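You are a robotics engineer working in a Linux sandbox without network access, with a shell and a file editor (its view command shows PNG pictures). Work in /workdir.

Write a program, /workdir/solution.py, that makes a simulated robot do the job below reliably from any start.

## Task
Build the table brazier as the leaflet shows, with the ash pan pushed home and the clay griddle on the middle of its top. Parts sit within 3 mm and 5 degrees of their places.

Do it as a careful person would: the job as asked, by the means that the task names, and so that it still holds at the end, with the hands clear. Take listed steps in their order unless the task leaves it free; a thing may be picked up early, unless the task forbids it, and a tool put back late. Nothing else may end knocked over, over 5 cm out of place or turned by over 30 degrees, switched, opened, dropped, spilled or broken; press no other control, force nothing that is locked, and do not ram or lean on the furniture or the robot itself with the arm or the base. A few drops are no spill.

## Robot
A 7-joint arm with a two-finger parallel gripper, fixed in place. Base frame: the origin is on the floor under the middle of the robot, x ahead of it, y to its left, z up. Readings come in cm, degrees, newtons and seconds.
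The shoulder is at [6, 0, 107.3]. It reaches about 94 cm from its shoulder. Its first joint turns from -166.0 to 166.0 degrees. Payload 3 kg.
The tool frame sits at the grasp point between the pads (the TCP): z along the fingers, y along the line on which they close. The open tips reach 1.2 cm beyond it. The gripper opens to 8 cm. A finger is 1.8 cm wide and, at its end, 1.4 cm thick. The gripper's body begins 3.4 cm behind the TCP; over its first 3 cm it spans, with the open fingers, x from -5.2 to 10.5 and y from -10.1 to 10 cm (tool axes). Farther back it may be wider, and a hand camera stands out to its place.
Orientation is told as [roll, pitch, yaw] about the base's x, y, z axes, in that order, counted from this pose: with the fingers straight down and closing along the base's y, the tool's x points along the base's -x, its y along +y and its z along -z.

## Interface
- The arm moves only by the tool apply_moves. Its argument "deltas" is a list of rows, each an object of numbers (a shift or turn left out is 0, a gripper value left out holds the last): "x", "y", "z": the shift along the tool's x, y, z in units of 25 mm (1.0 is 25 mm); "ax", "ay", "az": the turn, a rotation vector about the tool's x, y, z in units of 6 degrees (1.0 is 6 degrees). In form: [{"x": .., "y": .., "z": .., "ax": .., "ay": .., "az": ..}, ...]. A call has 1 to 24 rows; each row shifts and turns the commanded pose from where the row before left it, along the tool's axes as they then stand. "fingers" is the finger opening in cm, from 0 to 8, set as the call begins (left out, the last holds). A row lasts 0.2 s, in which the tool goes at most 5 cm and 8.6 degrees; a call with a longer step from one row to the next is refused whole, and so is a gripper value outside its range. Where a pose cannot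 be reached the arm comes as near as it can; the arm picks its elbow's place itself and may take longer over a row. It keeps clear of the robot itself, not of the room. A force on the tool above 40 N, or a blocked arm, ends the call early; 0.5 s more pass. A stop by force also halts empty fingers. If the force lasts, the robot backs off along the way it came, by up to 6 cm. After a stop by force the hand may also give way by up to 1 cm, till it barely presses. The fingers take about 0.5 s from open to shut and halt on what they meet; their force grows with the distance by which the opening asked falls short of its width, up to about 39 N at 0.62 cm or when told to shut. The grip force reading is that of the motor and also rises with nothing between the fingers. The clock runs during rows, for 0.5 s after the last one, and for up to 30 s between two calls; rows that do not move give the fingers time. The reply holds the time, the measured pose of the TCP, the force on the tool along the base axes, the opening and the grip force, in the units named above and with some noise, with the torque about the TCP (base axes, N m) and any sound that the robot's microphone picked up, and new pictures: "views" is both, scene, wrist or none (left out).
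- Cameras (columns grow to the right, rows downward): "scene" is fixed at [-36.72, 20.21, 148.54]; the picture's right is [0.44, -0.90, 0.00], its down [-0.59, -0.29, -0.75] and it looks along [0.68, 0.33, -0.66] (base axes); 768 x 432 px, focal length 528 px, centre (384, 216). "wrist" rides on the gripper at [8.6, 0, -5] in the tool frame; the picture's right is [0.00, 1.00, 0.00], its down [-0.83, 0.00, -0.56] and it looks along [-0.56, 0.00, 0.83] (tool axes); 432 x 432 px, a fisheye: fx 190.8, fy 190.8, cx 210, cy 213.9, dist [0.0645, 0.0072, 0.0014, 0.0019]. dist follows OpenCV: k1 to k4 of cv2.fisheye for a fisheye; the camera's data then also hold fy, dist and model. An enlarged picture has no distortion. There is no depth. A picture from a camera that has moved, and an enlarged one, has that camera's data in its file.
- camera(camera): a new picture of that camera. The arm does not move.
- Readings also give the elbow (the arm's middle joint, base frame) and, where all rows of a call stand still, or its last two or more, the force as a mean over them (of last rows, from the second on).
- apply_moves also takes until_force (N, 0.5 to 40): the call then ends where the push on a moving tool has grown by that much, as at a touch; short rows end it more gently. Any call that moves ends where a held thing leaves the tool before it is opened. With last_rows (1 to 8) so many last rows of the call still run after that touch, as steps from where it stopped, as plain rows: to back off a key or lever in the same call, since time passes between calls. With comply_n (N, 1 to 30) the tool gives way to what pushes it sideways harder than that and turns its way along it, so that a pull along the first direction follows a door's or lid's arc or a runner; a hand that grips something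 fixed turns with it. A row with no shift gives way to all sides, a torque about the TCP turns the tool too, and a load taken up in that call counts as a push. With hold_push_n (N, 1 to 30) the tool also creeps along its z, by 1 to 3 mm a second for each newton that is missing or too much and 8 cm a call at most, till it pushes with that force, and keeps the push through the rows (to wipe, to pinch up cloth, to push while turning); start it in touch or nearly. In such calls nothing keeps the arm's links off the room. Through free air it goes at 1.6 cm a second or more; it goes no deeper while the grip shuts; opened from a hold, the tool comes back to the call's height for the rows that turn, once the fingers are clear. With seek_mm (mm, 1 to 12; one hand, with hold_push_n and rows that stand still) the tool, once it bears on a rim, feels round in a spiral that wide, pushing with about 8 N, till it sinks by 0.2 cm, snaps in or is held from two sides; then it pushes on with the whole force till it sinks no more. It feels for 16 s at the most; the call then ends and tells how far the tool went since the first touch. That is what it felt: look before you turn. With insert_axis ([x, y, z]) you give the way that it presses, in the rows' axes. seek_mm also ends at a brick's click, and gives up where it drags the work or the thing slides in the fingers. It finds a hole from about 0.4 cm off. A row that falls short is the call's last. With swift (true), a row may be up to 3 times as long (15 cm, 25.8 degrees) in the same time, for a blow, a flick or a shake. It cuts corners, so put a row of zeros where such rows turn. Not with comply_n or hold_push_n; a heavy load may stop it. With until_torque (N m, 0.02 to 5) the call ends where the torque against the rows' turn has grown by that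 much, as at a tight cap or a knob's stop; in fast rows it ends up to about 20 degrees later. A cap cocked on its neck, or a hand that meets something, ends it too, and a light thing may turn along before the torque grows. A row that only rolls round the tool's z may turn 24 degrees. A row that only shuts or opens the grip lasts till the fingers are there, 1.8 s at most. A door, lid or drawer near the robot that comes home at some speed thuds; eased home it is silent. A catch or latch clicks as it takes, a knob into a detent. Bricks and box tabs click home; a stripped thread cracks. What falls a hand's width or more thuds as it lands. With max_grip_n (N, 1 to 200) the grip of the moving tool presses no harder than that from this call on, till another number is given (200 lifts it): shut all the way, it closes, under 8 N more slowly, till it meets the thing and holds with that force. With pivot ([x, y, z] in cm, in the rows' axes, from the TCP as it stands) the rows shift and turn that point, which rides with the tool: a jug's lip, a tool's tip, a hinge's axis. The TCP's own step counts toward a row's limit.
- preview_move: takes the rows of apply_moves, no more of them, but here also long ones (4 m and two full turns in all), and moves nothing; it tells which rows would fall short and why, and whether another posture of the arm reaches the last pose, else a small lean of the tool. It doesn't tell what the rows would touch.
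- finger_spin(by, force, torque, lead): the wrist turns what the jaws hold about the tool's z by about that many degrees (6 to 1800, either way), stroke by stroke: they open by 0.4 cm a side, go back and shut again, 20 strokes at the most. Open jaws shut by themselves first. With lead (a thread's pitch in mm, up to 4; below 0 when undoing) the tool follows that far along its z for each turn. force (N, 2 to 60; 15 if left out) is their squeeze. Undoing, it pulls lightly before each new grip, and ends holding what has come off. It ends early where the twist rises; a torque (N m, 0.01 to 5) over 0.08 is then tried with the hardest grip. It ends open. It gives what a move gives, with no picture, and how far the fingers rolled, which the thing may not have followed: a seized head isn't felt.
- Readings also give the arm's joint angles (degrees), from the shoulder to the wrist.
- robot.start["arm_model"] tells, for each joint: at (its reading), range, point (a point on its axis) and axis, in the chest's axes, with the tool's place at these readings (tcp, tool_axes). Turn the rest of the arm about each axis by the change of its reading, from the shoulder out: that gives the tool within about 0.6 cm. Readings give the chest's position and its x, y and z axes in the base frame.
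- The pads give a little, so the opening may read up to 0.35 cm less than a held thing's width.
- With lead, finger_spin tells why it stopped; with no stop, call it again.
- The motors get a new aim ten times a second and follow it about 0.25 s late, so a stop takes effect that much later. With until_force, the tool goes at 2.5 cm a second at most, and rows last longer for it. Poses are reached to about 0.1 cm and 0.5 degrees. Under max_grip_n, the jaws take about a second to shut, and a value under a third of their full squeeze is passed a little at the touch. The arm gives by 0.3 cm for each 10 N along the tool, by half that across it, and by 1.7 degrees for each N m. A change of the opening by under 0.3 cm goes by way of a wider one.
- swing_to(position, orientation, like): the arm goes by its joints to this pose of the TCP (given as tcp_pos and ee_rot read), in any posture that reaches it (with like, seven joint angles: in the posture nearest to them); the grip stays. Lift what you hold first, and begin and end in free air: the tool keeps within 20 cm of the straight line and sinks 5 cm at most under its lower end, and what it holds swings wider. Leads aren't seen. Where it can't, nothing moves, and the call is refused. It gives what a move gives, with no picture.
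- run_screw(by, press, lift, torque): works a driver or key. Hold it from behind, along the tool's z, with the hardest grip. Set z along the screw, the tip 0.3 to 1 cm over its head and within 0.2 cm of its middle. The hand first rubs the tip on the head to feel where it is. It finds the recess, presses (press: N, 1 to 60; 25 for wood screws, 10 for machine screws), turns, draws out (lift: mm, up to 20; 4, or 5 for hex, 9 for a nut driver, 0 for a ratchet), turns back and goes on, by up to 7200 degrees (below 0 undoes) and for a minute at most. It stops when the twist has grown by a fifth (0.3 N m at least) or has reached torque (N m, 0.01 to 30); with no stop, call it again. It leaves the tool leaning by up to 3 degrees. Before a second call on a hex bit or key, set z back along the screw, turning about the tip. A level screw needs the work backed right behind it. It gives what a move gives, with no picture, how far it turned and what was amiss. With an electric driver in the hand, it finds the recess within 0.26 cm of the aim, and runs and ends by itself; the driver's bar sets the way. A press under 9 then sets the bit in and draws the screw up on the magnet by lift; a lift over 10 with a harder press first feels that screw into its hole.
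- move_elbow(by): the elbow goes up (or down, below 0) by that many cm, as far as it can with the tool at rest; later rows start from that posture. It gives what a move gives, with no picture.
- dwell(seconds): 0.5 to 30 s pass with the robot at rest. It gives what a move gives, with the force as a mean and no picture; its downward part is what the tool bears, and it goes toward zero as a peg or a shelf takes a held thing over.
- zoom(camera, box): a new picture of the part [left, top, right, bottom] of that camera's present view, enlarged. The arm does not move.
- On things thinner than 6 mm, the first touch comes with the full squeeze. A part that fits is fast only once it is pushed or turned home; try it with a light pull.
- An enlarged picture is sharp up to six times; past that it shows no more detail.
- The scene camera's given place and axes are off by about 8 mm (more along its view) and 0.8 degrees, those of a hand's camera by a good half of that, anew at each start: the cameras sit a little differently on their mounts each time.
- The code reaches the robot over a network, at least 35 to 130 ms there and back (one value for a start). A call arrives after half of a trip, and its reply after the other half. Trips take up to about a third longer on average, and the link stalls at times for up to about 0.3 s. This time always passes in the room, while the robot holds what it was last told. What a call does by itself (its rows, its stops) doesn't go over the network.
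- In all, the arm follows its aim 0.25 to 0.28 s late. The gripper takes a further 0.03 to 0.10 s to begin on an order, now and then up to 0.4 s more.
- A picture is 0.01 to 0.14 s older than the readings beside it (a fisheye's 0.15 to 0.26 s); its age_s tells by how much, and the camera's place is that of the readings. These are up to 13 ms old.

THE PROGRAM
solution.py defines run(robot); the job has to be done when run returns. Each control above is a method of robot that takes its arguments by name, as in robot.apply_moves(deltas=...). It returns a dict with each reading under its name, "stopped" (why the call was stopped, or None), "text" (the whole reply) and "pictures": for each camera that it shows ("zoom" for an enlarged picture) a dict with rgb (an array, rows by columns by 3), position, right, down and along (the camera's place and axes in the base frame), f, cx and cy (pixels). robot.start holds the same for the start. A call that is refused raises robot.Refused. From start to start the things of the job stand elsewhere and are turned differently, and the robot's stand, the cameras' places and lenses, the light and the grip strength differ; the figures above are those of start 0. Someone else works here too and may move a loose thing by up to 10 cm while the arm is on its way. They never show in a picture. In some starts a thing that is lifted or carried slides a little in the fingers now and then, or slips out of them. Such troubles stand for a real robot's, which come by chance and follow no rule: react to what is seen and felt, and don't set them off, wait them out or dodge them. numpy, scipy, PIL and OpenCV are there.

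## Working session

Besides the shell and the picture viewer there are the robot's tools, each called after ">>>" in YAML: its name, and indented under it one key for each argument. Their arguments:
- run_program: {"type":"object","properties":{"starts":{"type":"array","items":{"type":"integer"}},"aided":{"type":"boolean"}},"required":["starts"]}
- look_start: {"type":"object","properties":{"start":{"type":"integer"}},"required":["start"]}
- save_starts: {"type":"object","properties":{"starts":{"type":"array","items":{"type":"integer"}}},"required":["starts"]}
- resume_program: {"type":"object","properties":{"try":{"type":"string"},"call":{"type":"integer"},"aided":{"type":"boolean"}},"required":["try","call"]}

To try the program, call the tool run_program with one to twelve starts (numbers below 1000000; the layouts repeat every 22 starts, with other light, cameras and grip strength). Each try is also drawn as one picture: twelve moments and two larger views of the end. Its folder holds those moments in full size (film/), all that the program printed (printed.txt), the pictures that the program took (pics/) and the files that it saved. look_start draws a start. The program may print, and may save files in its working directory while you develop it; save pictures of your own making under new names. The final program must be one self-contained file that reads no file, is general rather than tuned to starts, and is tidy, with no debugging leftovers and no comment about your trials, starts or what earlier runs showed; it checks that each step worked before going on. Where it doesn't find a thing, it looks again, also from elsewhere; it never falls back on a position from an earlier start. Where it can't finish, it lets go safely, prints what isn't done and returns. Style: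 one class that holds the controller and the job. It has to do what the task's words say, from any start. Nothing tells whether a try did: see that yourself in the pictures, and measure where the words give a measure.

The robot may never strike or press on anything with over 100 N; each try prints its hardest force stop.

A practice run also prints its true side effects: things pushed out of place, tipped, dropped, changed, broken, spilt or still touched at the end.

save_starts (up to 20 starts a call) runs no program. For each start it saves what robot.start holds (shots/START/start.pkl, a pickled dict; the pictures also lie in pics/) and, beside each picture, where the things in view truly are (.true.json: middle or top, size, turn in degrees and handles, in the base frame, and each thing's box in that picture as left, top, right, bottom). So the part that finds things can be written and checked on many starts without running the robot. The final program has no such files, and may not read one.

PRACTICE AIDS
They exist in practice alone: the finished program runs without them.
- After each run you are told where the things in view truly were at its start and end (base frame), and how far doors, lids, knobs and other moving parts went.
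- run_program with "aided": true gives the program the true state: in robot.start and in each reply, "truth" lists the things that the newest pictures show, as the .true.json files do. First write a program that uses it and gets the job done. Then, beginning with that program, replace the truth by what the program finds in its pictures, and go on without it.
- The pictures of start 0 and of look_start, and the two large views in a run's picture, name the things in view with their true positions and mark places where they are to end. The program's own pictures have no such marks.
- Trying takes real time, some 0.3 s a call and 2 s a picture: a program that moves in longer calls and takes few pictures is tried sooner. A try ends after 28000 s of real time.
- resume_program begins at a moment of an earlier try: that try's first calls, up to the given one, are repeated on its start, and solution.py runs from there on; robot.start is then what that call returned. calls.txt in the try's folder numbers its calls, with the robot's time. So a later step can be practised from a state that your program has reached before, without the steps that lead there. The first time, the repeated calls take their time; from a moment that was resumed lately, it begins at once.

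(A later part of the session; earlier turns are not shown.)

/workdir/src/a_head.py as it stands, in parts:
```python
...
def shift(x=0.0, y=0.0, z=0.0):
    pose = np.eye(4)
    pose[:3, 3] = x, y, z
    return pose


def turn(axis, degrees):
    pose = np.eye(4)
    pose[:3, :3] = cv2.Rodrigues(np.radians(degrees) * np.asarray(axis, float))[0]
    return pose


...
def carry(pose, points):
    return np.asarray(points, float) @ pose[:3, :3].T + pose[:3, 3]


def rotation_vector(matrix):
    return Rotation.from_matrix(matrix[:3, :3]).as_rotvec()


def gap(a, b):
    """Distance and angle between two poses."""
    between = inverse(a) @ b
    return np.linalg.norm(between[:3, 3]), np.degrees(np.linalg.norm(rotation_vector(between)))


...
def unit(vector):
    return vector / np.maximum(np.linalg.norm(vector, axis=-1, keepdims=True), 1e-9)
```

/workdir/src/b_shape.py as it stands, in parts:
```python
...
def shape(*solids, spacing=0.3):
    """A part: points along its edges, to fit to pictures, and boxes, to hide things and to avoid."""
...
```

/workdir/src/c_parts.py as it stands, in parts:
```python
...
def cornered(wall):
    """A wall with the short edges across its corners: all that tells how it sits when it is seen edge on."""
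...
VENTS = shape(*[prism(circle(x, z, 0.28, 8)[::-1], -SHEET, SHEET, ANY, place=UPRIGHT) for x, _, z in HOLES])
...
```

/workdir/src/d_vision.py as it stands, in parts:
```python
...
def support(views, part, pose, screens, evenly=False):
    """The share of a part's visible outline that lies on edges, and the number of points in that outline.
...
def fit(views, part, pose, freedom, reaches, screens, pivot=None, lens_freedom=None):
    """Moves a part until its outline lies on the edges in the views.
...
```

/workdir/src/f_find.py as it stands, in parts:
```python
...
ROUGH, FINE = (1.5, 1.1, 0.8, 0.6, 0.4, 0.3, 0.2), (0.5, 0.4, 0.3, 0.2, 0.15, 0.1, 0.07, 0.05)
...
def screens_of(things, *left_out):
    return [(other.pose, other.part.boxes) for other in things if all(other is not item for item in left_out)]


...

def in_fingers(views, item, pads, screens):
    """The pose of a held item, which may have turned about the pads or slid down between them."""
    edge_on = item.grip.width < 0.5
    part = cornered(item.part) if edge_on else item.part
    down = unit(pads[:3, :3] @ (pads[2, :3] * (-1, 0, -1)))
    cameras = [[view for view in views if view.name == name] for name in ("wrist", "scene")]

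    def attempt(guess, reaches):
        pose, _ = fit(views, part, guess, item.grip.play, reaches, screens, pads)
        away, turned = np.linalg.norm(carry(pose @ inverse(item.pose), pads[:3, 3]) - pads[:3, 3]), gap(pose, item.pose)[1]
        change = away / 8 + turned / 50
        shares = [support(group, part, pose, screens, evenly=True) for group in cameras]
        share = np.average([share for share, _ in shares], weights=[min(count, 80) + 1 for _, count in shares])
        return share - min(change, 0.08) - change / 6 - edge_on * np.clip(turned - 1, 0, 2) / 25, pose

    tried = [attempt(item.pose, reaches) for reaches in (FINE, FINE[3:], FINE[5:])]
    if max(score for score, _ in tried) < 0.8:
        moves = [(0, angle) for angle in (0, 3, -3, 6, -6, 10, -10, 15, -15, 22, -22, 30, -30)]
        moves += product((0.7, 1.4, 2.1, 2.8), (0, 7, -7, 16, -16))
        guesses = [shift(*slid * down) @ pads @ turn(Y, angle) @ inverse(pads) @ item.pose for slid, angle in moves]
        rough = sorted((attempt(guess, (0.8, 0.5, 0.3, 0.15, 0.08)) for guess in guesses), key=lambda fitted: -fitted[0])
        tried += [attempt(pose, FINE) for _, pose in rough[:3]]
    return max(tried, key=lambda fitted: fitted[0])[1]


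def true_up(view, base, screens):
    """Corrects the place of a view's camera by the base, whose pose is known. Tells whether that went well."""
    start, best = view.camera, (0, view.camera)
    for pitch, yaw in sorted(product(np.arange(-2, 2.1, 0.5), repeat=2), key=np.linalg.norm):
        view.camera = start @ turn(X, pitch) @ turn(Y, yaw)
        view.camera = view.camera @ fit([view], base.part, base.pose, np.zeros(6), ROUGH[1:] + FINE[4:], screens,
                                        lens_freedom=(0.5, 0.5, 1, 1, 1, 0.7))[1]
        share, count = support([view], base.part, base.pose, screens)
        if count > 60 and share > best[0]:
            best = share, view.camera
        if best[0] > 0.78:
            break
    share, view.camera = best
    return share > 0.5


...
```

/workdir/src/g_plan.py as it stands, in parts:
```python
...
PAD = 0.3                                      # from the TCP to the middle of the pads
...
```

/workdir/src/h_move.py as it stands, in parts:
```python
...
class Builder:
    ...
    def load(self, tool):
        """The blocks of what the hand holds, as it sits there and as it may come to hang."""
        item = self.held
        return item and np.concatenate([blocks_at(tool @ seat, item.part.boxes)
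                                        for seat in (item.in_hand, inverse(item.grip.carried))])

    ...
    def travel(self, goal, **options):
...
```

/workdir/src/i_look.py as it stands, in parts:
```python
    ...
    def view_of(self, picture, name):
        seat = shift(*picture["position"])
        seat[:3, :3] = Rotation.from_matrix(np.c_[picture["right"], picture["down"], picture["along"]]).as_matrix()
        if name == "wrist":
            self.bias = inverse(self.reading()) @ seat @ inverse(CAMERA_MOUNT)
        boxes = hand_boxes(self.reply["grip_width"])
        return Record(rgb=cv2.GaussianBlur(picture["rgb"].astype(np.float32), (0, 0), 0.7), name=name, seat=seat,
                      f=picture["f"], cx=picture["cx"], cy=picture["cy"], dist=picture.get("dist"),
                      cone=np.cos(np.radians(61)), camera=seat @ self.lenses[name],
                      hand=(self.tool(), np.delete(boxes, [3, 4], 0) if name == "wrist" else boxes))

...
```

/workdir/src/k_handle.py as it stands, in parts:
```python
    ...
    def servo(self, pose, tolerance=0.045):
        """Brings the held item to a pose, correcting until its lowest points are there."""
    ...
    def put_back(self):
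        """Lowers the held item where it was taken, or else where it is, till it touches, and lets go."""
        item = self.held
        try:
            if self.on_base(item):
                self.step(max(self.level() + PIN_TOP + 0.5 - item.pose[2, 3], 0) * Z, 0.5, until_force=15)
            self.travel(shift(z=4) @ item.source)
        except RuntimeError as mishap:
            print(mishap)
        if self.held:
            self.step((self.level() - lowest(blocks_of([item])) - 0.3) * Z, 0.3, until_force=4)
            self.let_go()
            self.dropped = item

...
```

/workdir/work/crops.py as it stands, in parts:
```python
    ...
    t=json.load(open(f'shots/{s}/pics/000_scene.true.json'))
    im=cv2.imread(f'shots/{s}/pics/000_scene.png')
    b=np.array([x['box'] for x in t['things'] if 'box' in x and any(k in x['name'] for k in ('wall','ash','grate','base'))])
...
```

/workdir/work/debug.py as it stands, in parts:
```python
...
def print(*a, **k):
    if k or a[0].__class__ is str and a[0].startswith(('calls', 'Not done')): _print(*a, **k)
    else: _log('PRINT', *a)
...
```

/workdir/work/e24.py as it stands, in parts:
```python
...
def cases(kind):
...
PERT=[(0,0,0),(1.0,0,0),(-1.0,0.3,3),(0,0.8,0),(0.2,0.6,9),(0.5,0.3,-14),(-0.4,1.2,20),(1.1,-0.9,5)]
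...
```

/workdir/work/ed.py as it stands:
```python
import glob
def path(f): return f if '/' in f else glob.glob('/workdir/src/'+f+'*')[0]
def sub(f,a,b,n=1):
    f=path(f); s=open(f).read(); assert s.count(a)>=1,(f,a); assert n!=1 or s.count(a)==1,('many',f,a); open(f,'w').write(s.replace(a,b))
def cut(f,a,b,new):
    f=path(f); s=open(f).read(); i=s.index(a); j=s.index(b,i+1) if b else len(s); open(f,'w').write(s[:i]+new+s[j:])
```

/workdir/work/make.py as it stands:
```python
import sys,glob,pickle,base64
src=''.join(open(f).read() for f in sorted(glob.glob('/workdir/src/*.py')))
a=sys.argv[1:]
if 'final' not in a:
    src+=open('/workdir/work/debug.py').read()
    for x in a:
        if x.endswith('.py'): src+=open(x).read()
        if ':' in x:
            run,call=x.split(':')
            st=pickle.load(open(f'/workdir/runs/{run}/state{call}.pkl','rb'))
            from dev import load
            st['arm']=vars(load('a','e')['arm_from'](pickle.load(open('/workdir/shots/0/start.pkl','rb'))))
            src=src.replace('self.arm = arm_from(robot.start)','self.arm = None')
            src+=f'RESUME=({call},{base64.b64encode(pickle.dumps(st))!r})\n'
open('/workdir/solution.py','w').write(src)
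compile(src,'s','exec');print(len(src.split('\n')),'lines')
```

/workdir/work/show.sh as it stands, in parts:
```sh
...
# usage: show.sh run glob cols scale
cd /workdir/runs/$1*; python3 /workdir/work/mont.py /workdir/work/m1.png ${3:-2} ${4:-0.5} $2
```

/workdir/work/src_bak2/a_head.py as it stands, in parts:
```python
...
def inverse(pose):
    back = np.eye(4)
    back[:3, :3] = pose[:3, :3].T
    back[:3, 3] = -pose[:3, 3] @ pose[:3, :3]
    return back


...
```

```bash
cd /workdir/work; cat > e25.py <<'E'
# shares at the true pose and at the best wrong poses, per camera
import sys; sys.argv=['x','NONE']+sys.argv[1:]
exec(open('e24.py').read().split('res=[];')[0])
for name,b,views,it in cases(sys.argv[2]):
    tool=views[0].hand[0]; pads=tool@shift(z=PAD); scr=screens_of(b.things,it); true=it.pose; part=cornered(it.part)
    sh=lambda p:[support(views[:2],part,p,scr,True)[0],support(views[2:],part,p,scr,True)[0],support(views[2:],it.part,p,scr)[0],support(views[2:],VENTS,p,scr)[0]]
    wrong=[]
    for x,z,a in PERT[1:]:
        g=pads@turn(Y,-a)@shift(-x,0,-z)@inverse(pads)@true
        for r in (FINE,FINE[3:]):
            p=fit(views,part,g,it.grip.play,r,scr,pads)[0]; D=inverse(true)@p
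            if max(abs(D[0,3])/0.4,abs(D[2,3])/0.4,abs(np.degrees(rotation_vector(D)[1]))/3)>1: wrong.append(sh(p))
    print(name,'true',np.round(sh(fit(views,part,true,it.grip.play,FINE[3:],scr,pads)[0]),2),'wrong max',np.max(wrong,0).round(2),'vent pts',support(views[2:],VENTS,true,scr)[1])
E
python3 e25.py pierced
```

```text
034_start100 true [0.67 0.87 0.9  0.74] wrong max [0.54 0.51 0.58 0.47] vent pts 64
034_start101 true [0.75 0.57 0.63 0.67] wrong max [0.73 0.38 0.41 0.62] vent pts 88
034_start102 true [0.83 0.68 0.89 0.75] wrong max [0.75 0.47 0.56 0.45] vent pts 56
034_start103 true [0.91 0.52 0.72 0.86] wrong max [0.76 0.57 0.57 0.54] vent pts 56
034_start104 true [0.89 0.85 0.95 0.64] wrong max [0.86 0.74 0.65 0.26] vent pts 69
034_start105 true [0.54 0.69 0.76 0.71] wrong max [0.67 0.52 0.49 0.42] vent pts 80
034_start107 true [0.73 0.7  0.85 0.72] wrong max [0.8  0.44 0.52 0.41] vent pts 98
034_start108 true [0.74 0.63 0.75 0.9 ] wrong max [0.59 0.47 0.48 0.61] vent pts 61
034_start109 true [0.51 0.62 0.69 0.79] wrong max [0.65 0.45 0.42 0.38] vent pts 86
034_start110 true [0.64 0.67 0.68 0.97] wrong max [0.74 0.54 0.5  0.45] vent pts 64
034_start111 true [0.96 0.46 0.69 0.94] wrong max [0.81 0.49 0.43 0.58] vent pts 68
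035_start112 true [0.89 0.65 0.7  0.7 ] wrong max [0.74 0.38 0.5  0.43] vent pts 54
035_start113 true [0.62 0.48 0.69 0.88] wrong max [0.69 0.48 0.46 0.46] vent pts 65
035_start115 true [0.56 0.72 0.67 0.48] wrong max [0.62 0.86 0.89 0.83] vent pts 60
037_start200 true [0.83 0.86 0.86 0.75] wrong max [0.84 0.68 0.56 0.66] vent pts 85
037_start202 true [0.49 0.47 0.69 0.83] wrong max [0.64 0.34 0.44 0.82] vent pts 60
037_start203 true [0.7  0.47 0.7  0.76] wrong max [0.72 0.44 0.43 0.34] vent pts 66
037_start204 true [0.85 0.99 0.99 0.84] wrong max [0.75 0.68 0.69 0.4 ] vent pts 58
037_start205 true [0.61 0.55 0.7  0.95] wrong max [0.53 0.43 0.42 0.37] vent pts 77
037_start206 true [0.67 0.46 0.68 0.91] wrong max [0.63 0.41 0.43 0.45] vent pts 99
037_start207 true [0.75 0.88 0.89 0.75] wrong max [0.63 0.51 0.59 0.45] vent pts 56
037_start208 true [0.7  0.82 0.85 0.77] wrong max [0.73 0.5  0.59 0.39] vent pts 70
```

```bash
cd /workdir/work; cat > p3.py <<'E'
from ed import *
cut('f','def in_fingers(','def true_up(','''def in_fingers(views, item, pads, screens):
    """The pose of a held item, which may have turned about the pads or slid between them."""
    edge_on = item.grip.width < 0.5
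    part = cornered(item.part) if edge_on else item.part
    down = unit(pads[:3, :3] @ (pads[2, :3] * (-1, 0, -1)))
    near, far = ([view for view in views if view.name == name] for name in ("wrist", "scene"))
    clues = [(near, part, True), (far, item.part, not edge_on)] + [(far, VENTS, False)] * (item.kind == "pierced wall")

    def attempt(guess, reaches, seen=views):
        pose, _ = fit(seen, part, guess, item.grip.play, reaches, screens, pads)
        away, turned = np.linalg.norm(carry(pose @ inverse(item.pose), pads[:3, 3]) - pads[:3, 3]), gap(pose, item.pose)[1]
        shares, counts = np.transpose([support(group, marks, pose, screens, evenly) for group, marks, evenly in clues])
        change = away / 8 + turned / 50
        doubt = min(change, 0.08) + change / 6 + edge_on * np.clip(turned - 1, 0, 2) / 25
        return np.average(shares, weights=np.minimum(counts, 60) + 1) - doubt / (1 + edge_on * (counts[1] > 60)), pose

    tried = [attempt(item.pose, reaches) for reaches in (FINE, FINE[3:], FINE[5:])]
    if max(score for score, _ in tried) < 0.78:
        moves = list(product((0,), (0,), (0, 3, -3, 6, -6, 10, -10, 15, -15, 22, -22, 30, -30)))
        moves += product((0.7, 1.4, 2.1, 2.8), (0,), (0, 7, -7, 16, -16))
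        facing = far if edge_on and support(far, item.part, item.pose, screens)[1] > 60 else []
        if facing:
            moves += product((0, 1.2), (1, -1), (0, 8, -8, 18, -18))
        guesses = [shift(*slid * down + side * np.cross(down, pads[:3, 1])) @ pads @ turn(Y, angle) @ inverse(pads) @ item.pose
                   for slid, side, angle in moves]
        rough = [attempt(guess, (0.8, 0.6, 0.4, 0.3, 0.15, 0.08), facing or views) for guess in guesses]
        rough.sort(key=lambda fitted: -fitted[0])
        tried += [attempt(pose, reaches) for _, pose in rough[:3] for reaches in (FINE, FINE[4:])]
    return max(tried, key=lambda fitted: fitted[0])[1]


''')
E
python3 p3.py; timeout 570 python3 e24.py pierced
```

```text
034_start100 . . 0.5 . . . . .
034_start101 . . . . . . . 1.4
034_start102 . . . . . . . .
034_start103 . . . . . . . .
034_start104 . . . . . . . .
034_start105 . . . . . . . .
034_start107 . . . . . . . .
034_start108 . . . . . . . .
034_start109 . . . . . . . 1.2
034_start110 . . . . . . . .
034_start111 . . . . . . . .
035_start112 . . . . . . . .
035_start113 . . 0.7 . . . . .
035_start115 1.7 1.7 1.6 1.7 1.7 1.6 1.6 1.6
037_start200 . . . . . . . .
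037_start202 . . . . . . . .
037_start203 . . . . . . . .
037_start204 . . . . . . . .
037_start205 . . . . . . . 1.0
037_start206 . . . . . . . 1.0
037_start207 . . . . . . . .
037_start208 . . . . . . . .
ok [0.95 0.95 0.95 0.95 0.95 0.95 0.95 0.82] all 0.94 1.6s each
```

```bash
cd /workdir/work; (timeout 500 python3 e24.py handle > o1.txt &) ; timeout 500 python3 e24.py draught > o2.txt; sleep 5; grep -v '^[0-9a-z_]* \(\. \)*\.$' o1.txt o2.txt; grep -c . o1.txt o2.txt; grep -h "^SIGHT" ../runs/03[457]*/log.txt | python3 -c "
import sys,re,collections
C=collections.defaultdict(list)
for l in sys.stdin:
    k=l.split(' base')[0]; s=re.findall(r\"'([\d.]+)/(\d+)'\",l)
    if len(s)>1: C[k].append(int(s[2][1]) if len(s)>2 else -1)
for k,v in C.items(): print(k,len(v),'none',sum(x<0 for x in v),'few',sum(0<=x<=60 for x in v))
"; ls ../runs/034_start106/pics | head -30 | tr '\n' ' '
```

```text
o1.txt:034_start104 . . . . . . . 2.8
o1.txt:034_start107 . . . . . . . 1.7
o2.txt:035_start115 . . . . . . . 0.8
o2.txt:ok [1. 1. 1. 1. 1. 1. 1. 1.] all 1.00 1.4s each
o1.txt:11
o2.txt:13
SIGHT pierced wall 48 none 6 few 0
SIGHT handle wall 54 none 3 few 2
SIGHT draught wall 16 none 0 few 0
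SIGHT ash pan 8 none 1 few 1
SIGHT grate 4 none 0 few 0
SIGHT pot frame 4 none 0 few 0
SIGHT griddle 4 none 0 few 0
000_scene.json 000_scene.png 000_wrist.json 000_wrist.png 002_wrist.json 002_wrist.png 005_wrist.json 005_wrist.png 006_zoom.json 006_zoom.png 008_wrist.json 008_wrist.png 009_zoom.json 009_zoom.png 012_wrist.json 012_wrist.png 013_zoom.json 013_zoom.png 016_wrist.json 016_wrist.png 017_zoom.json 017_zoom.png 020_wrist.json 020_wrist.png 022_wrist.json 022_wrist.png 025_wrist.json 025_wrist.png 028_wrist.json 028_wrist.png 
```

```bash
cd /workdir/runs/034_start106; grep -n "SIGHT" log.txt | cut -c1-220 | head -4; python3 - <<'E'
import glob,json,cv2
for f in sorted(glob.glob('pics/*_zoom.json')):
    j=json.load(open(f))
    if abs(j['position'][2]-148)<15: print(f); g=f; break
import numpy as np
a=cv2.imread(g.replace('json','png')); b=cv2.imread('pics/000_scene.png'); a=cv2.resize(a,(a.shape[1]*432//a.shape[0],432)); cv2.imwrite('/workdir/work/m1.png',np.hstack([b,a]))
E
tail -2 /workdir/work/o1.txt
```

```text
47:SIGHT pierced wall base (-0.00 0.01 0.00 | -0.0 0.0 0.0) item (-0.47 6.63 12.26 | -0.0 -1.3 -179.8) from grip (0.27 -0.04 -0.13 | -0.0 1.3 -0.1) ['0.93/226', '0.93/226']  d004_sight_pierced_wall
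62:SIGHT pierced wall base (0.00 -0.02 -0.00 | -0.0 0.0 -0.0) item (-0.20 6.59 11.51 | 0.4 -0.5 -179.8) from grip (0.41 -0.04 -0.27 | 0.0 1.9 -0.1) ['0.91/226', '0.90/226']  d005_sight_pierced_wall
79:SIGHT pierced wall base (-0.02 -0.01 -0.01 | -0.0 0.0 -0.0) item (0.04 6.57 11.39 | -0.3 0.2 179.9) from grip (0.48 -0.04 -0.37 | 0.0 1.9 -0.1) ['0.89/226', '0.90/226']  d006_sight_pierced_wall
110:SIGHT pierced wall base (0.01 0.04 -0.01 | -0.0 0.0 0.2) item (0.10 6.36 11.38 | 0.3 0.3 179.7) from grip (0.50 -0.04 -0.45 | 0.1 1.5 -0.1) ['0.86/226', '0.90/226']  d007_sight_pierced_wall
035_start112 . . . . . . . .
035_start113 . . . . . . . .Traceback (most recent call last):
  File "<stdin>", line 6, in <module>
NameError: name 'g' is not defined
```

View /workdir/work/m1.png

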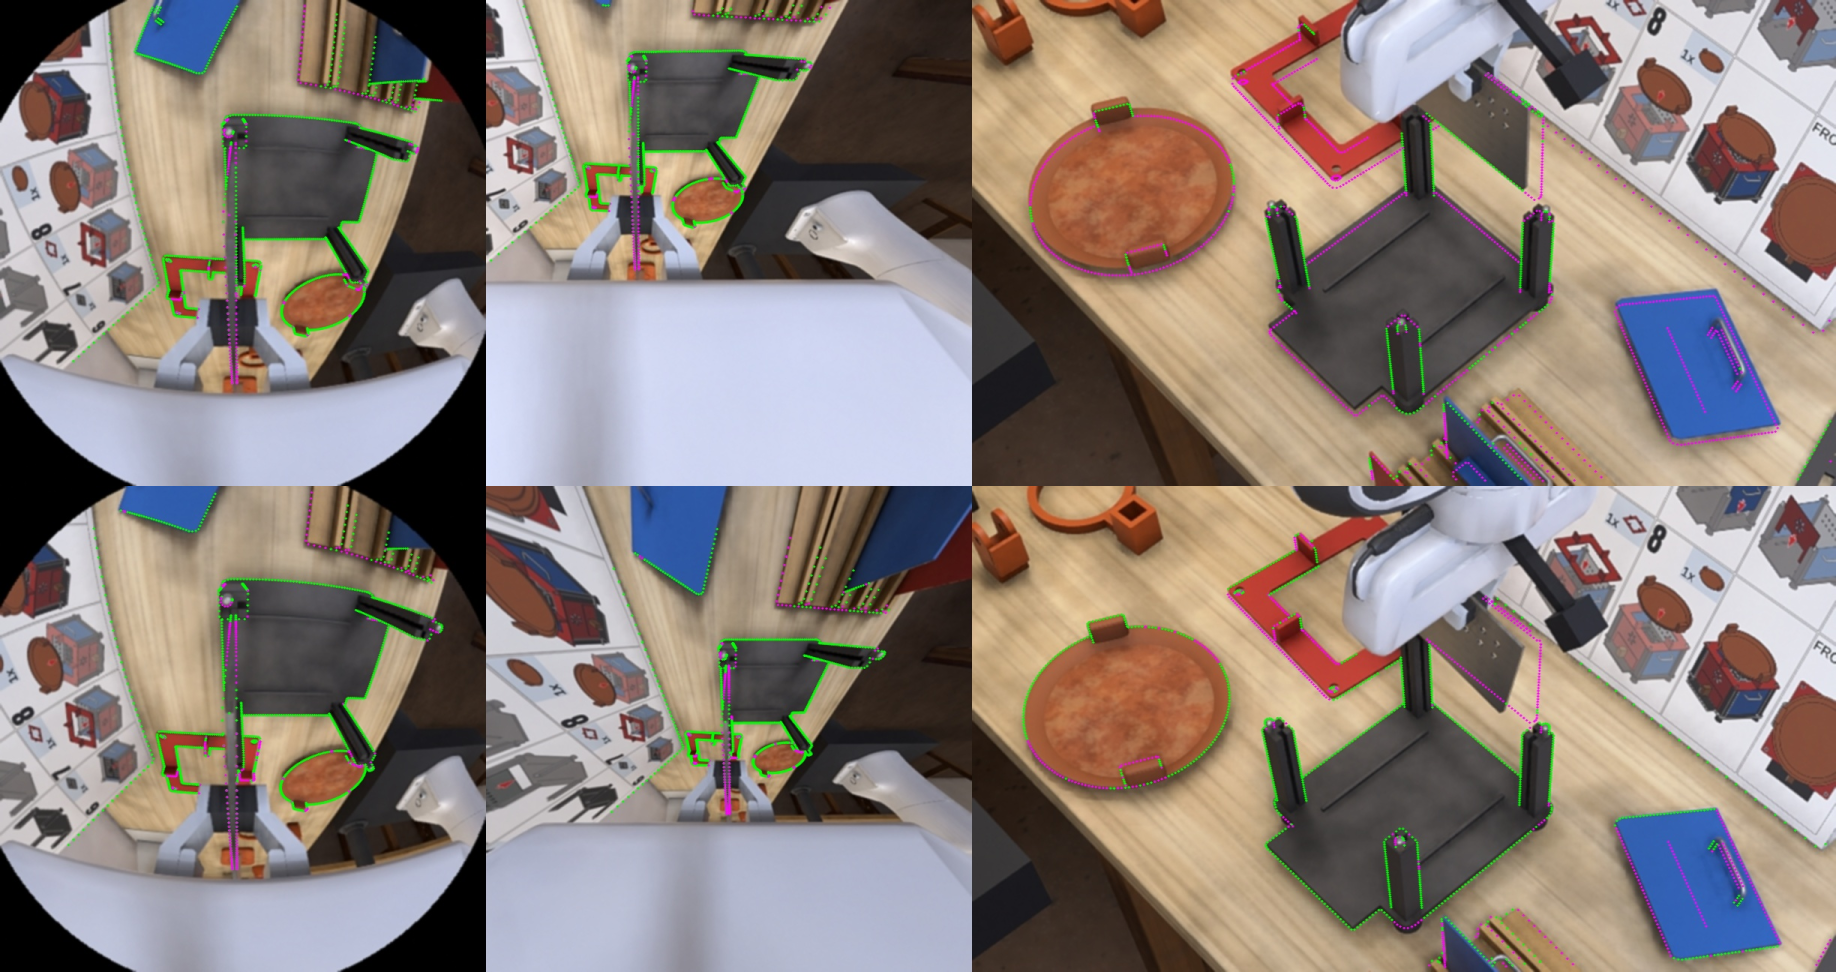

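```bash
cd /workdir/runs/034_start106; python3 - <<'E'
import glob,json,cv2,numpy as np
p=json.load(open('pics/000_scene.json'))['position']; print(p)
g=[f for f in sorted(glob.glob('pics/*_zoom.json')) if np.allclose(json.load(open(f))['position'],p,atol=1)]; print(g[:3])
a=cv2.imread(g[0].replace('json','png')); b=cv2.imread('pics/000_scene.png'); a=cv2.resize(a,(a.shape[1]*432//a.shape[0],432)); cv2.imwrite('/workdir/work/m1.png',np.hstack([b,a]))
E
```

```text
[14.27, 33.77, 178.98]
['pics/043_zoom.json', 'pics/054_zoom.json', 'pics/066_zoom.json']
```

View /workdir/work/m1.png

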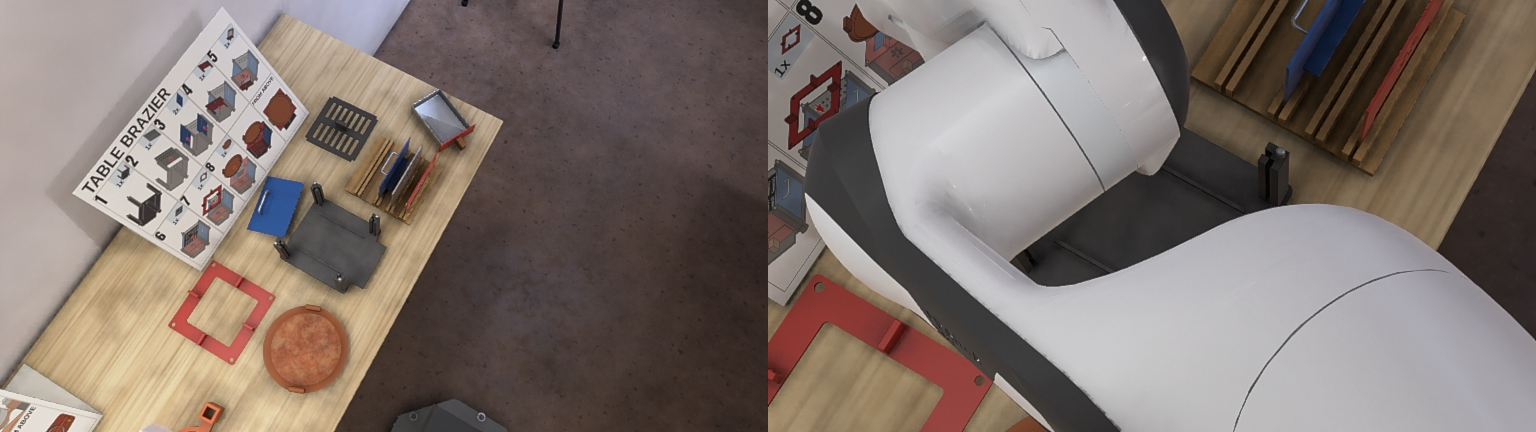

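```bash
cd /workdir/work; cat > p4.py <<'E'
from ed import *
sub('k','''            self.travel(shift(z=4) @ item.source)
''','''            self.travel(shift(z=4) @ item.source)
            self.servo(shift(z=4) @ item.source @ item.in_hand)
''')
E
python3 p4.py; python3 make.py; cat sm.sh; tail -1 o1.txt
```

```text
2088 lines
#!/bin/bash
# summary of runs
for p in "$@"; do for d in /workdir/runs/$p*; do echo "== $(basename $d) $(tail -1 $d/printed.txt)"; python3 - $d <<'P'
import sys,re
out=[];n=0
for l in open(sys.argv[1]+'/log.txt'):
    m=re.match(r' +#(\d+)',l)
    if m: n=int(m[1])
    if l.startswith('INSTALL'): out.append('| '+l[8:].split(' call')[0].split()[0][:5]+'@%s'%l.split('call ')[1].split()[0])
    elif l.startswith('TAKE'): out.append('T')
    elif l.startswith('SLIDE'): out.append('slide')
    elif l.startswith('SIGHT'): out.append('s')
    elif l.startswith('SPOT') and '[]' not in l: out.append('spot'+l[l.index('['):].strip())
    elif l.startswith('REMEASURE') and 'False' in l: out.append('lost')
    elif l.startswith('RAISE'): out.append('<%d %s>'%(n,l[9:].strip()))
    elif l.startswith('   route'): out.append('route'+l.split()[1])
    elif re.match(r'\w*Error|\w*Refused',l): out.append(l.strip()[:200])
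    if m and re.search('thud|above 40|blocked',l): out.append('!%d'%n)
print(' '.join(out)[:900])
P
done; done
037_start203 . . . . . . . .
```

>>> run_program:
  starts: [300,301,302,303,304,305,306,307,308,309,310,311]
  aided: true

```text
start 300: the program ran to its end; ended at 663 s after 319 calls; force stops 0; side effects: none; picture: runs/038_start300/film.png
truly, at the start (base frame, cm): pierced wall middle [56.9, 37.1, 79.3], turned -6.0 degrees; handle wall middle [57.2, 40.3, 79.3], turned -6.0 degrees; handle wall middle [40.7, 58.7, 75.5], turned -179.0 degrees; draught wall middle [56.6, 33.7, 79.3], turned -6.0 degrees; ash pan middle [72.3, 37.3, 75.7], turned 177.0 degrees; fire grate middle [60.1, 57.7, 75.5], turned 2.0 degrees; pot frame middle [11.0, 57.5, 75.0], turned 0.0 degrees; clay griddle middle [13.0, 39.0, 75.5], turned 20.0 degrees; ring bracket middle [-11.1, 47.6, 75.7], turned 4.0 degrees; hinge fork middle [-10.7, 37.5, 76.8], turned 0.0 degrees; brazier base middle [33.5, 44.1, 79.9], turned 0.0 degrees; brazier leaflet middle [36.5, 75.4, 87.3], turned 0.0 degrees
truly, at the end (base frame, cm): handle wall middle [40.3, 45.5, 80.3], turned -90.0 degrees; handle wall middle [26.7, 45.4, 80.3], turned 90.0 degrees; draught wall middle [33.6, 38.9, 80.3], turned 0.0 degrees; ash pan middle [33.5, 43.4, 77.5], turned 0.0 degrees; pot frame middle [33.5, 45.5, 85.9], turned 90.0 degrees; clay griddle middle [33.6, 45.5, 88.5], turned 1.0 degrees; brazier base middle [33.5, 44.2, 79.9], turned 0.0 degrees; brazier leaflet middle [36.5, 75.4, 87.3], turned 0.0 degrees; wall rack middle [57.2, 39.9, 75.1], turned -6.0 degrees
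calls 319 t 663.2 real 1063 cpu 139

start 301: the program ran to its end; ended at 686 s after 325 calls; force stops 0; side effects: none; picture: runs/038_start301/film.png
truly, at the start (base frame, cm): pierced wall middle [58.3, 7.0, 79.3], turned -52.0 degrees; handle wall middle [60.9, 9.0, 79.3], turned -52.0 degrees; handle wall middle [76.1, 12.3, 75.5], turned -45.0 degrees; draught wall middle [55.7, 5.0, 79.3], turned -52.0 degrees; ash pan middle [72.2, -6.4, 75.7], turned -41.0 degrees; fire grate middle [91.9, 16.7, 75.5], turned -114.0 degrees; pot frame middle [44.9, 50.6, 75.0], turned -45.0 degrees; clay griddle middle [33.3, 35.6, 75.5], turned -25.0 degrees; hinge fork middle [15.4, 51.8, 76.8], turned -45.0 degrees; ring bracket middle [22.3, 59.2, 75.7], turned -41.0 degrees; brazier base middle [51.4, 25.2, 79.9], turned -45.0 degrees; column sleeve middle [9.5, 59.0, 77.7], turned -45.0 degrees
truly, at the end (base frame, cm): handle wall middle [57.1, 21.3, 80.3], turned -135.0 degrees; handle wall middle [47.6, 30.9, 80.3], turned 45.0 degrees; draught wall middle [47.7, 21.5, 80.3], turned -45.0 degrees; ash pan middle [50.8, 24.8, 77.5], turned -45.0 degrees; pot frame middle [52.3, 26.1, 85.9], turned -45.0 degrees; clay griddle middle [52.3, 26.1, 88.5], turned -46.0 degrees; brazier base middle [51.4, 25.2, 79.9], turned -45.0 degrees; wall rack middle [60.4, 8.6, 75.1], turned -52.0 degrees; brazier leaflet middle [75.6, 45.2, 87.3], turned -45.0 degrees
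calls 325 t 686.3 real 1048 cpu 145

start 302: the program ran to its end; ended at 602 s after 294 calls; force stops 0; side effects: none; picture: runs/038_start302/film.png
truly, at the start (base frame, cm): pierced wall middle [58.9, 5.3, 79.3], turned -35.0 degrees; handle wall middle [60.8, 7.9, 79.3], turned -35.0 degrees; handle wall middle [70.1, 20.1, 75.5], turned -99.0 degrees; draught wall middle [57.0, 2.5, 79.3], turned -35.0 degrees; ash pan middle [72.1, -3.8, 75.7], turned -39.0 degrees; fire grate middle [87.5, 13.4, 75.5], turned -68.0 degrees; pot frame middle [42.8, 52.2, 75.0], turned -44.0 degrees; clay griddle middle [29.5, 34.3, 75.5], turned 22.0 degrees; brazier base middle [51.4, 25.2, 79.9], turned -45.0 degrees; wall rack middle [60.5, 7.5, 75.1], turned -35.0 degrees
truly, at the end (base frame, cm): handle wall middle [57.0, 21.3, 80.3], turned -135.0 degrees; handle wall middle [47.6, 30.9, 80.3], turned 45.0 degrees; draught wall middle [47.7, 21.6, 80.3], turned -45.0 degrees; ash pan middle [50.8, 24.8, 77.5], turned -45.0 degrees; pot frame middle [52.3, 26.3, 85.9], turned -45.0 degrees; clay griddle middle [52.2, 26.2, 88.5], turned -45.0 degrees; brazier base middle [51.4, 25.2, 79.9], turned -45.0 degrees; wall rack middle [60.4, 7.4, 75.1], turned -35.0 degrees; brazier leaflet middle [75.6, 45.2, 87.3], turned -45.0 degrees
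calls 294 t 601.6 real 1024 cpu 141

start 303: the program ran to its end; ended at 573 s after 281 calls; force stops 0; side effects: none; picture: runs/038_start303/film.png
truly, at the start (base frame, cm): pierced wall middle [47.7, 42.0, 79.3], turned -8.0 degrees; handle wall middle [48.2, 45.2, 79.3], turned -8.0 degrees; handle wall middle [42.0, 58.6, 75.5], turned -98.0 degrees; draught wall middle [47.3, 38.7, 79.3], turned -8.0 degrees; ash pan middle [65.6, 45.0, 75.7], turned 7.0 degrees; fire grate middle [61.9, 68.2, 75.5], turned 96.0 degrees; pot frame middle [1.7, 63.0, 75.0], turned -4.0 degrees; clay griddle middle [5.6, 43.0, 75.5], turned -88.0 degrees; brazier base middle [28.5, 49.1, 79.9], turned 0.0 degrees; wall rack middle [48.1, 44.7, 75.1], turned -8.0 degrees; brazier leaflet middle [31.5, 80.4, 87.3], turned 0.0 degrees
truly, at the end (base frame, cm): handle wall middle [35.2, 50.6, 80.3], turned -90.0 degrees; handle wall middle [21.8, 50.5, 80.3], turned 90.0 degrees; draught wall middle [28.5, 44.0, 80.3], turned 0.0 degrees; ash pan middle [28.5, 48.4, 77.5], turned 0.0 degrees; fire grate middle [28.6, 50.6, 81.1], turned -180.0 degrees; pot frame middle [28.5, 50.6, 85.9], turned 0.0 degrees; clay griddle middle [28.6, 50.5, 88.5], turned 1.0 degrees; brazier base middle [28.5, 49.1, 79.9], turned 0.0 degrees; wall rack middle [48.1, 44.5, 75.1], turned -8.0 degrees; brazier leaflet middle [31.5, 80.4, 87.3], turned 0.0 degrees
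calls 281 t 573.4 real 980 cpu 113

start 304: the program ran to its end; ended at 829 s after 359 calls; force stops 1, the hardest at 40 N; side effects: none; picture: runs/038_start304/film.png
truly, at the start (base frame, cm): pierced wall middle [52.9, 48.4, 79.3], turned 0.0 degrees; handle wall middle [52.9, 51.7, 79.3], turned 0.0 degrees; handle wall middle [34.8, 70.0, 75.5], turned -167.0 degrees; draught wall middle [52.8, 45.1, 79.3], turned 0.0 degrees; ash pan middle [70.0, 47.8, 75.7], turned -27.0 degrees; fire grate middle [57.9, 67.5, 75.5], turned -88.0 degrees; pot frame middle [11.0, 67.5, 75.0], turned 0.0 degrees; clay griddle middle [13.0, 49.0, 75.5], turned 20.0 degrees; wall rack middle [52.9, 51.2, 75.1], turned 0.0 degrees; brazier base middle [33.5, 54.1, 79.9], turned 0.0 degrees
truly, at the end (base frame, cm): handle wall middle [40.3, 55.5, 80.3], turned -90.0 degrees; handle wall middle [26.7, 55.5, 80.3], turned 90.0 degrees; draught wall middle [33.4, 48.9, 80.3], turned 0.0 degrees; ash pan middle [33.5, 53.4, 77.5], turned 0.0 degrees; fire grate middle [33.4, 55.4, 81.1], turned 0.0 degrees; pot frame middle [33.4, 55.5, 85.9], turned 0.0 degrees; clay griddle middle [33.4, 55.4, 88.5], turned 2.0 degrees; brazier base middle [33.5, 54.1, 79.9], turned 0.0 degrees; wall rack middle [52.9, 51.1, 75.1], turned 0.0 degrees; brazier leaflet middle [36.5, 85.4, 87.3], turned 0.0 degrees
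calls 359 t 828.8 real 1113 cpu 152

start 305: the program ran to its end; ended at 597 s after 308 calls; force stops 0; side effects: none; picture: runs/038_start305/film.png
truly, at the start (base frame, cm): pierced wall middle [56.7, 2.4, 79.3], turned -51.0 degrees; handle wall middle [59.2, 4.4, 79.3], turned -51.0 degrees; handle wall middle [67.5, 18.4, 75.5], turned -60.0 degrees; draught wall middle [54.1, 0.3, 79.3], turned -51.0 degrees; ash pan middle [69.0, -8.8, 75.7], turned -43.0 degrees; fire grate middle [82.7, 7.9, 75.5], turned 93.0 degrees; pot frame middle [41.4, 47.0, 75.0], turned -45.0 degrees; clay griddle middle [24.9, 33.0, 75.5], turned -80.0 degrees; brazier base middle [47.8, 21.7, 79.9], turned -45.0 degrees; ring bracket middle [18.7, 55.7, 75.7], turned -41.0 degrees; hinge fork middle [11.9, 48.2, 76.8], turned -45.0 degrees; brazier leaflet middle [72.0, 41.6, 87.3], turned -45.0 degrees
truly, at the end (base frame, cm): handle wall middle [53.5, 17.7, 80.3], turned -135.0 degrees; handle wall middle [44.0, 27.4, 80.3], turned 45.0 degrees; draught wall middle [44.2, 18.0, 80.3], turned -45.0 degrees; ash pan middle [47.3, 21.2, 77.5], turned -45.0 degrees; fire grate middle [48.7, 22.6, 81.1], turned 135.0 degrees; pot frame middle [48.8, 22.6, 85.9], turned -45.0 degrees; clay griddle middle [48.8, 22.6, 88.5], turned -46.0 degrees; brazier base middle [47.8, 21.6, 79.9], turned -45.0 degrees; wall rack middle [58.6, 4.0, 75.1], turned -50.0 degrees; brazier leaflet middle [72.0, 41.6, 87.3], turned -45.0 degrees
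calls 308 t 596.8 real 1039 cpu 131

start 306: the program ran to its end; ended at 642 s after 337 calls; force stops 0; side effects: none; picture: runs/038_start306/film.png
truly, at the start (base frame, cm): pierced wall middle [48.3, 26.9, 79.3], turned -40.0 degrees; handle wall middle [57.8, 36.3, 75.8], turned -34.0 degrees; handle wall middle [45.7, 60.5, 75.5], turned -42.0 degrees; draught wall middle [46.1, 24.4, 79.3], turned -40.0 degrees; ash pan middle [71.6, 23.4, 75.7], turned -63.0 degrees; fire grate middle [80.1, 41.6, 75.5], turned 47.0 degrees; pot frame middle [31.1, 71.1, 75.0], turned -45.0 degrees; clay griddle middle [14.5, 60.7, 75.5], turned 39.0 degrees; brazier base middle [37.2, 46.4, 79.9], turned -45.0 degrees; hinge fork middle [1.3, 73.0, 76.8], turned -45.0 degrees
truly, at the end (base frame, cm): handle wall middle [43.0, 42.7, 80.3], turned -135.0 degrees; handle wall middle [33.4, 52.2, 80.3], turned 45.0 degrees; draught wall middle [33.6, 42.8, 80.3], turned -45.0 degrees; ash pan middle [36.7, 45.9, 77.5], turned -45.0 degrees; fire grate middle [38.3, 47.4, 81.1], turned 135.0 degrees; pot frame middle [38.1, 47.5, 85.9], turned -45.0 degrees; clay griddle middle [38.2, 47.5, 88.5], turned -44.0 degrees; brazier base middle [37.2, 46.5, 79.9], turned -45.0 degrees; wall rack middle [50.1, 29.0, 75.1], turned -40.0 degrees; brazier leaflet middle [61.4, 66.4, 87.3], turned -45.0 degrees
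calls 337 t 642.3 real 1031 cpu 123

start 307: the program ran to its end; ended at 741 s after 408 calls; force stops 0; side effects: none; picture: runs/038_start307/film.png
truly, at the start (base frame, cm): pierced wall middle [46.0, 46.4, 79.3], turned -2.0 degrees; handle wall middle [47.3, 49.5, 79.3], turned 178.0 degrees; handle wall middle [40.7, 65.5, 75.5], turned -77.0 degrees; draught wall middle [45.9, 43.1, 79.3], turned -2.0 degrees; ash pan middle [64.5, 47.9, 75.7], turned -147.0 degrees; fire grate middle [56.0, 66.6, 75.5], turned 85.0 degrees; pot frame middle [6.6, 67.5, 75.0], turned 0.0 degrees; clay griddle middle [6.1, 45.3, 75.5], turned 44.0 degrees; wall rack middle [46.1, 49.2, 75.1], turned -2.0 degrees
truly, at the end (base frame, cm): handle wall middle [35.3, 55.5, 80.3], turned -90.0 degrees; handle wall middle [21.7, 55.5, 80.3], turned 90.0 degrees; draught wall middle [28.4, 49.0, 80.3], turned 0.0 degrees; ash pan middle [28.6, 53.5, 77.5], turned 0.0 degrees; fire grate middle [28.5, 55.5, 81.1], turned 0.0 degrees; pot frame middle [28.4, 55.5, 85.9], turned 0.0 degrees; clay griddle middle [28.5, 55.6, 88.5], turned 1.0 degrees; brazier base middle [28.5, 54.2, 79.9], turned 0.0 degrees; wall rack middle [46.1, 49.0, 75.1], turned -2.0 degrees; brazier leaflet middle [31.5, 85.4, 87.3], turned 0.0 degrees
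calls 408 t 740.8 real 1141 cpu 156

start 308: the program ran to its end; ended at 587 s after 280 calls; force stops 0; side effects: none; picture: runs/038_start308/film.png
truly, at the start (base frame, cm): pierced wall middle [43.0, 47.6, 79.3], turned -9.0 degrees; handle wall middle [43.5, 50.8, 79.3], turned -9.0 degrees; handle wall middle [36.1, 67.9, 75.5], turned -96.0 degrees; draught wall middle [42.5, 44.3, 79.3], turned -9.0 degrees; ash pan middle [60.7, 46.4, 75.7], turned -4.0 degrees; fire grate middle [57.2, 72.0, 75.5], turned 166.0 degrees; pot frame middle [1.0, 67.5, 75.0], turned 0.0 degrees; clay griddle middle [2.8, 48.9, 75.5], turned 21.0 degrees; wall rack middle [43.5, 50.3, 75.1], turned -9.0 degrees; brazier base middle [23.5, 54.1, 79.9], turned 0.0 degrees
truly, at the end (base frame, cm): handle wall middle [16.7, 55.5, 80.3], turned 90.0 degrees; draught wall middle [23.6, 49.0, 80.3], turned 0.0 degrees; ash pan middle [23.5, 53.4, 77.5], turned 0.0 degrees; pot frame middle [23.4, 55.5, 85.9], turned 0.0 degrees; clay griddle middle [23.5, 55.4, 88.5], turned -1.0 degrees; brazier base middle [23.5, 54.1, 79.9], turned 0.0 degrees; wall rack middle [43.4, 50.2, 75.1], turned -9.0 degrees; brazier leaflet middle [26.5, 85.4, 87.3], turned 0.0 degrees
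calls 280 t 587.3 real 948 cpu 103

start 309: the program ran to its end; ended at 642 s after 350 calls; force stops 0; side effects: none; picture: runs/038_start309/film.png
truly, at the start (base frame, cm): pierced wall middle [51.4, 36.1, 79.3], turned -3.0 degrees; handle wall middle [48.0, 56.4, 75.5], turned -115.0 degrees; handle wall middle [51.7, 43.9, 79.3], turned -3.0 degrees; draught wall middle [51.2, 32.7, 79.3], turned -3.0 degrees; ash pan middle [69.6, 36.3, 75.7], turned -6.0 degrees; fire grate middle [67.2, 59.0, 75.5], turned 82.0 degrees; pot frame middle [5.7, 60.2, 75.0], turned -90.0 degrees; clay griddle middle [13.0, 39.0, 75.5], turned 20.0 degrees; ring bracket middle [-11.1, 47.6, 75.7], turned 4.0 degrees; hinge fork middle [-10.7, 37.5, 76.8], turned 0.0 degrees; brazier base middle [33.5, 44.1, 79.9], turned 0.0 degrees; column sleeve middle [-20.0, 38.5, 77.7], turned 0.0 degrees; brazier leaflet middle [36.5, 75.4, 87.3], turned 0.0 degrees
truly, at the end (base frame, cm): handle wall middle [26.8, 45.4, 80.3], turned 90.0 degrees; handle wall middle [40.3, 45.4, 80.3], turned -90.0 degrees; draught wall middle [33.5, 39.0, 80.3], turned 0.0 degrees; ash pan middle [33.6, 43.4, 77.5], turned 0.0 degrees; fire grate middle [33.6, 45.6, 81.1], turned 0.0 degrees; pot frame middle [33.5, 45.5, 85.9], turned -90.0 degrees; clay griddle middle [33.5, 45.5, 88.5], turned 1.0 degrees; brazier base middle [33.5, 44.1, 79.9], turned 0.0 degrees; wall rack middle [51.5, 38.5, 75.1], turned -2.0 degrees; brazier leaflet middle [36.5, 75.4, 87.3], turned 0.0 degrees
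calls 350 t 642.1 real 1045 cpu 124

start 310: the program ran to its end; ended at 667 s after 323 calls; force stops 0; side effects: none; picture: runs/038_start310/film.png
truly, at the start (base frame, cm): pierced wall middle [47.2, 40.8, 79.3], turned -4.0 degrees; handle wall middle [44.5, 59.5, 75.5], turned -52.0 degrees; handle wall middle [47.8, 48.6, 79.3], turned -4.0 degrees; draught wall middle [47.0, 37.5, 79.3], turned -4.0 degrees; ash pan middle [63.4, 40.8, 75.7], turned 173.0 degrees; fire grate middle [62.5, 63.8, 75.5], turned 102.0 degrees; pot frame middle [6.0, 62.5, 75.0], turned 0.0 degrees; clay griddle middle [4.9, 42.5, 75.5], turned 106.0 degrees; hinge fork middle [-15.7, 42.5, 76.8], turned 0.0 degrees; ring bracket middle [-16.1, 52.6, 75.7], turned 4.0 degrees; column sleeve middle [-25.0, 43.5, 77.7], turned 0.0 degrees; hinge pin middle [-35.0, 40.7, 74.9], turned 0.0 degrees; brazier base middle [28.5, 49.1, 79.9], turned 0.0 degrees
truly, at the end (base frame, cm): handle wall middle [21.7, 50.5, 80.3], turned 90.0 degrees; handle wall middle [35.2, 50.4, 80.3], turned -90.0 degrees; draught wall middle [28.5, 44.0, 80.3], turned 0.0 degrees; ash pan middle [28.4, 48.5, 77.5], turned 0.0 degrees; pot frame middle [28.5, 50.6, 85.9], turned 0.0 degrees; clay griddle middle [28.6, 50.5, 88.5], turned -179.0 degrees; brazier base middle [28.5, 49.2, 79.9], turned 0.0 degrees; wall rack middle [47.4, 43.4, 75.1], turned -4.0 degrees; brazier leaflet middle [31.5, 80.4, 87.3], turned 0.0 degrees
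calls 323 t 666.4 real 1032 cpu 127

start 311: the program ran to its end; ended at 631 s after 312 calls; force stops 0; side effects: none; picture: runs/038_start311/film.png
truly, at the start (base frame, cm): pierced wall middle [42.1, 42.0, 79.3], turned -4.0 degrees; handle wall middle [42.4, 45.3, 79.3], turned -4.0 degrees; handle wall middle [39.5, 57.3, 75.6], turned -15.0 degrees; draught wall middle [41.9, 38.7, 79.3], turned -4.0 degrees; ash pan middle [59.0, 42.3, 75.7], turned -17.0 degrees; fire grate middle [56.9, 64.8, 75.5], turned -16.0 degrees; pot frame middle [1.0, 62.5, 75.0], turned 0.0 degrees; clay griddle middle [3.0, 44.0, 75.5], turned 20.0 degrees; brazier base middle [23.5, 49.1, 79.9], turned 0.0 degrees; wall rack middle [42.3, 44.8, 75.1], turned -4.0 degrees
truly, at the end (base frame, cm): handle wall middle [30.3, 50.4, 80.3], turned -90.0 degrees; draught wall middle [23.5, 44.0, 80.3], turned 0.0 degrees; ash pan middle [23.6, 48.4, 77.5], turned 0.0 degrees; pot frame middle [23.5, 50.6, 85.9], turned 0.0 degrees; clay griddle middle [23.5, 50.6, 88.5], turned -2.0 degrees; brazier base middle [23.5, 49.1, 79.9], turned 0.0 degrees; wall rack middle [42.3, 44.8, 75.1], turned -4.0 degrees; brazier leaflet middle [26.5, 80.4, 87.3], turned 0.0 degrees
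calls 312 t 630.6 real 997 cpu 117
```

```bash
cd /workdir/work; ./sm.sh 038; cp -r ../src src_bak6
```

```text
== 038_start300 calls 319 t 663.2 real 1063 cpu 139
| pierc@20 T s | handl@47 T s s | handl@77 slide route-0.2 T s s | draug@121 T s s | ash@152 T s T s s | grate@203 T s s | pot@235 T s s <257 advance the pot frame does not come to rest where it should> T s s | gridd@297 T s s
== 038_start301 calls 325 t 686.3 real 1048 cpu 145
| pierc@20 T s s | handl@55 T s | handl@79 T <89 glide the handle wall slipped out of the fingers> T <104 glide the handle wall slipped out of the fingers> T s s s s | draug@156 T s | ash@181 T s s | grate@215 slide slide slide T s s | pot@272 T s s | gridd@300 T s s
== 038_start302 calls 294 t 601.6 real 1024 cpu 141
| pierc@20 T s | handl@46 T s | handl@70 slide route-0.2 T s s s s | draug@129 T s s | ash@165 T s s | grate@200 slide T s s | pot@235 T s s s | gridd@272 T s s
== 038_start303 calls 281 t 573.4 real 980 cpu 113
| pierc@20 T s s | handl@50 T s | handl@76 slide T s s | draug@118 T s | ash@144 T lost <149 take the ash pan is no longer where it was> T s s | grate@189 slide T s s | pot@229 T s s | gridd@258 T s s
== 038_start304 calls 359 t 828.8 real 1113 cpu 152
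| pierc@20 T s s s | handl@68 T s | handl@94 slide slide slide slide slide slide T s route-2.0 s | draug@202 T s | ash@228 T lost <233 take the ash pan is no longer where it was> T s s | grate@271 slide T s s | pot@309 T s s | gridd@334 T s s
== 038_start305 calls 308 t 596.8 real 1039 cpu 131
| pierc@20 T s s | handl@52 T s | handl@76 T s s s | draug@113 T s s s s s | ash@195 T s s | grate@230 T s s | pot@255 T s s | gridd@278 T s s
== 038_start306 calls 337 t 642.3 real 1031 cpu 123
| pierc@20 T s s s | handl@61 T s s s | handl@103 slide T s s s s | draug@167 T s | ash@191 T s s route-0.7 | grate@225 slide slide T s route-0.2 s | pot@280 T s s s | gridd@315 T s s
== 038_start307 calls 408 t 740.8 real 1141 cpu 156
| pierc@20 lost T s s s s s s <122 enter the pierced wall does not go in> T s s lost | handl@168 T s | handl@192 slide T s s s s | draug@256 T s | ash@282 T s s | grate@317 slide T s s | pot@355 T s s | gridd@384 T s s
== 038_start308 calls 280 t 587.3 real 948 cpu 103
| pierc@20 T s | handl@47 T s | handl@71 slide T s s | draug@113 T s s | ash@147 T s s route-0.7 | grate@182 slide T s s | pot@224 T s s | gridd@255 T s s
== 038_start309 calls 350 t 642.1 real 1045 cpu 124
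| pierc@20 T s | handl@45 T s s | handl@81 slide T s s s s | draug@148 T s s | ash@179 T s s | grate@219 slide slide T s s | pot@271 T s s | gridd@297 T s <309 travel the griddle slipped out of the fingers> T lost <322 take the griddle is no longer where it was> T s s
== 038_start310 calls 323 t 666.4 real 1032 cpu 127
| pierc@20 T s | handl@45 T s s | handl@77 slide T s s s | draug@127 T s | ash@151 T s T s <180 travel the ash pan slipped out of the fingers> T s s | grate@219 slide slide slide T s s | pot@278 T s s | gridd@301 T s s
== 038_start311 calls 312 t 630.6 real 997 cpu 117
| pierc@20 T s s | handl@54 T s | handl@80 slide slide T s s s s | draug@154 T s | ash@178 T s s | grate@212 slide T s s | pot@251 T lost <256 take the pot frame is no longer where it was> T s s | gridd@286 T s s
```

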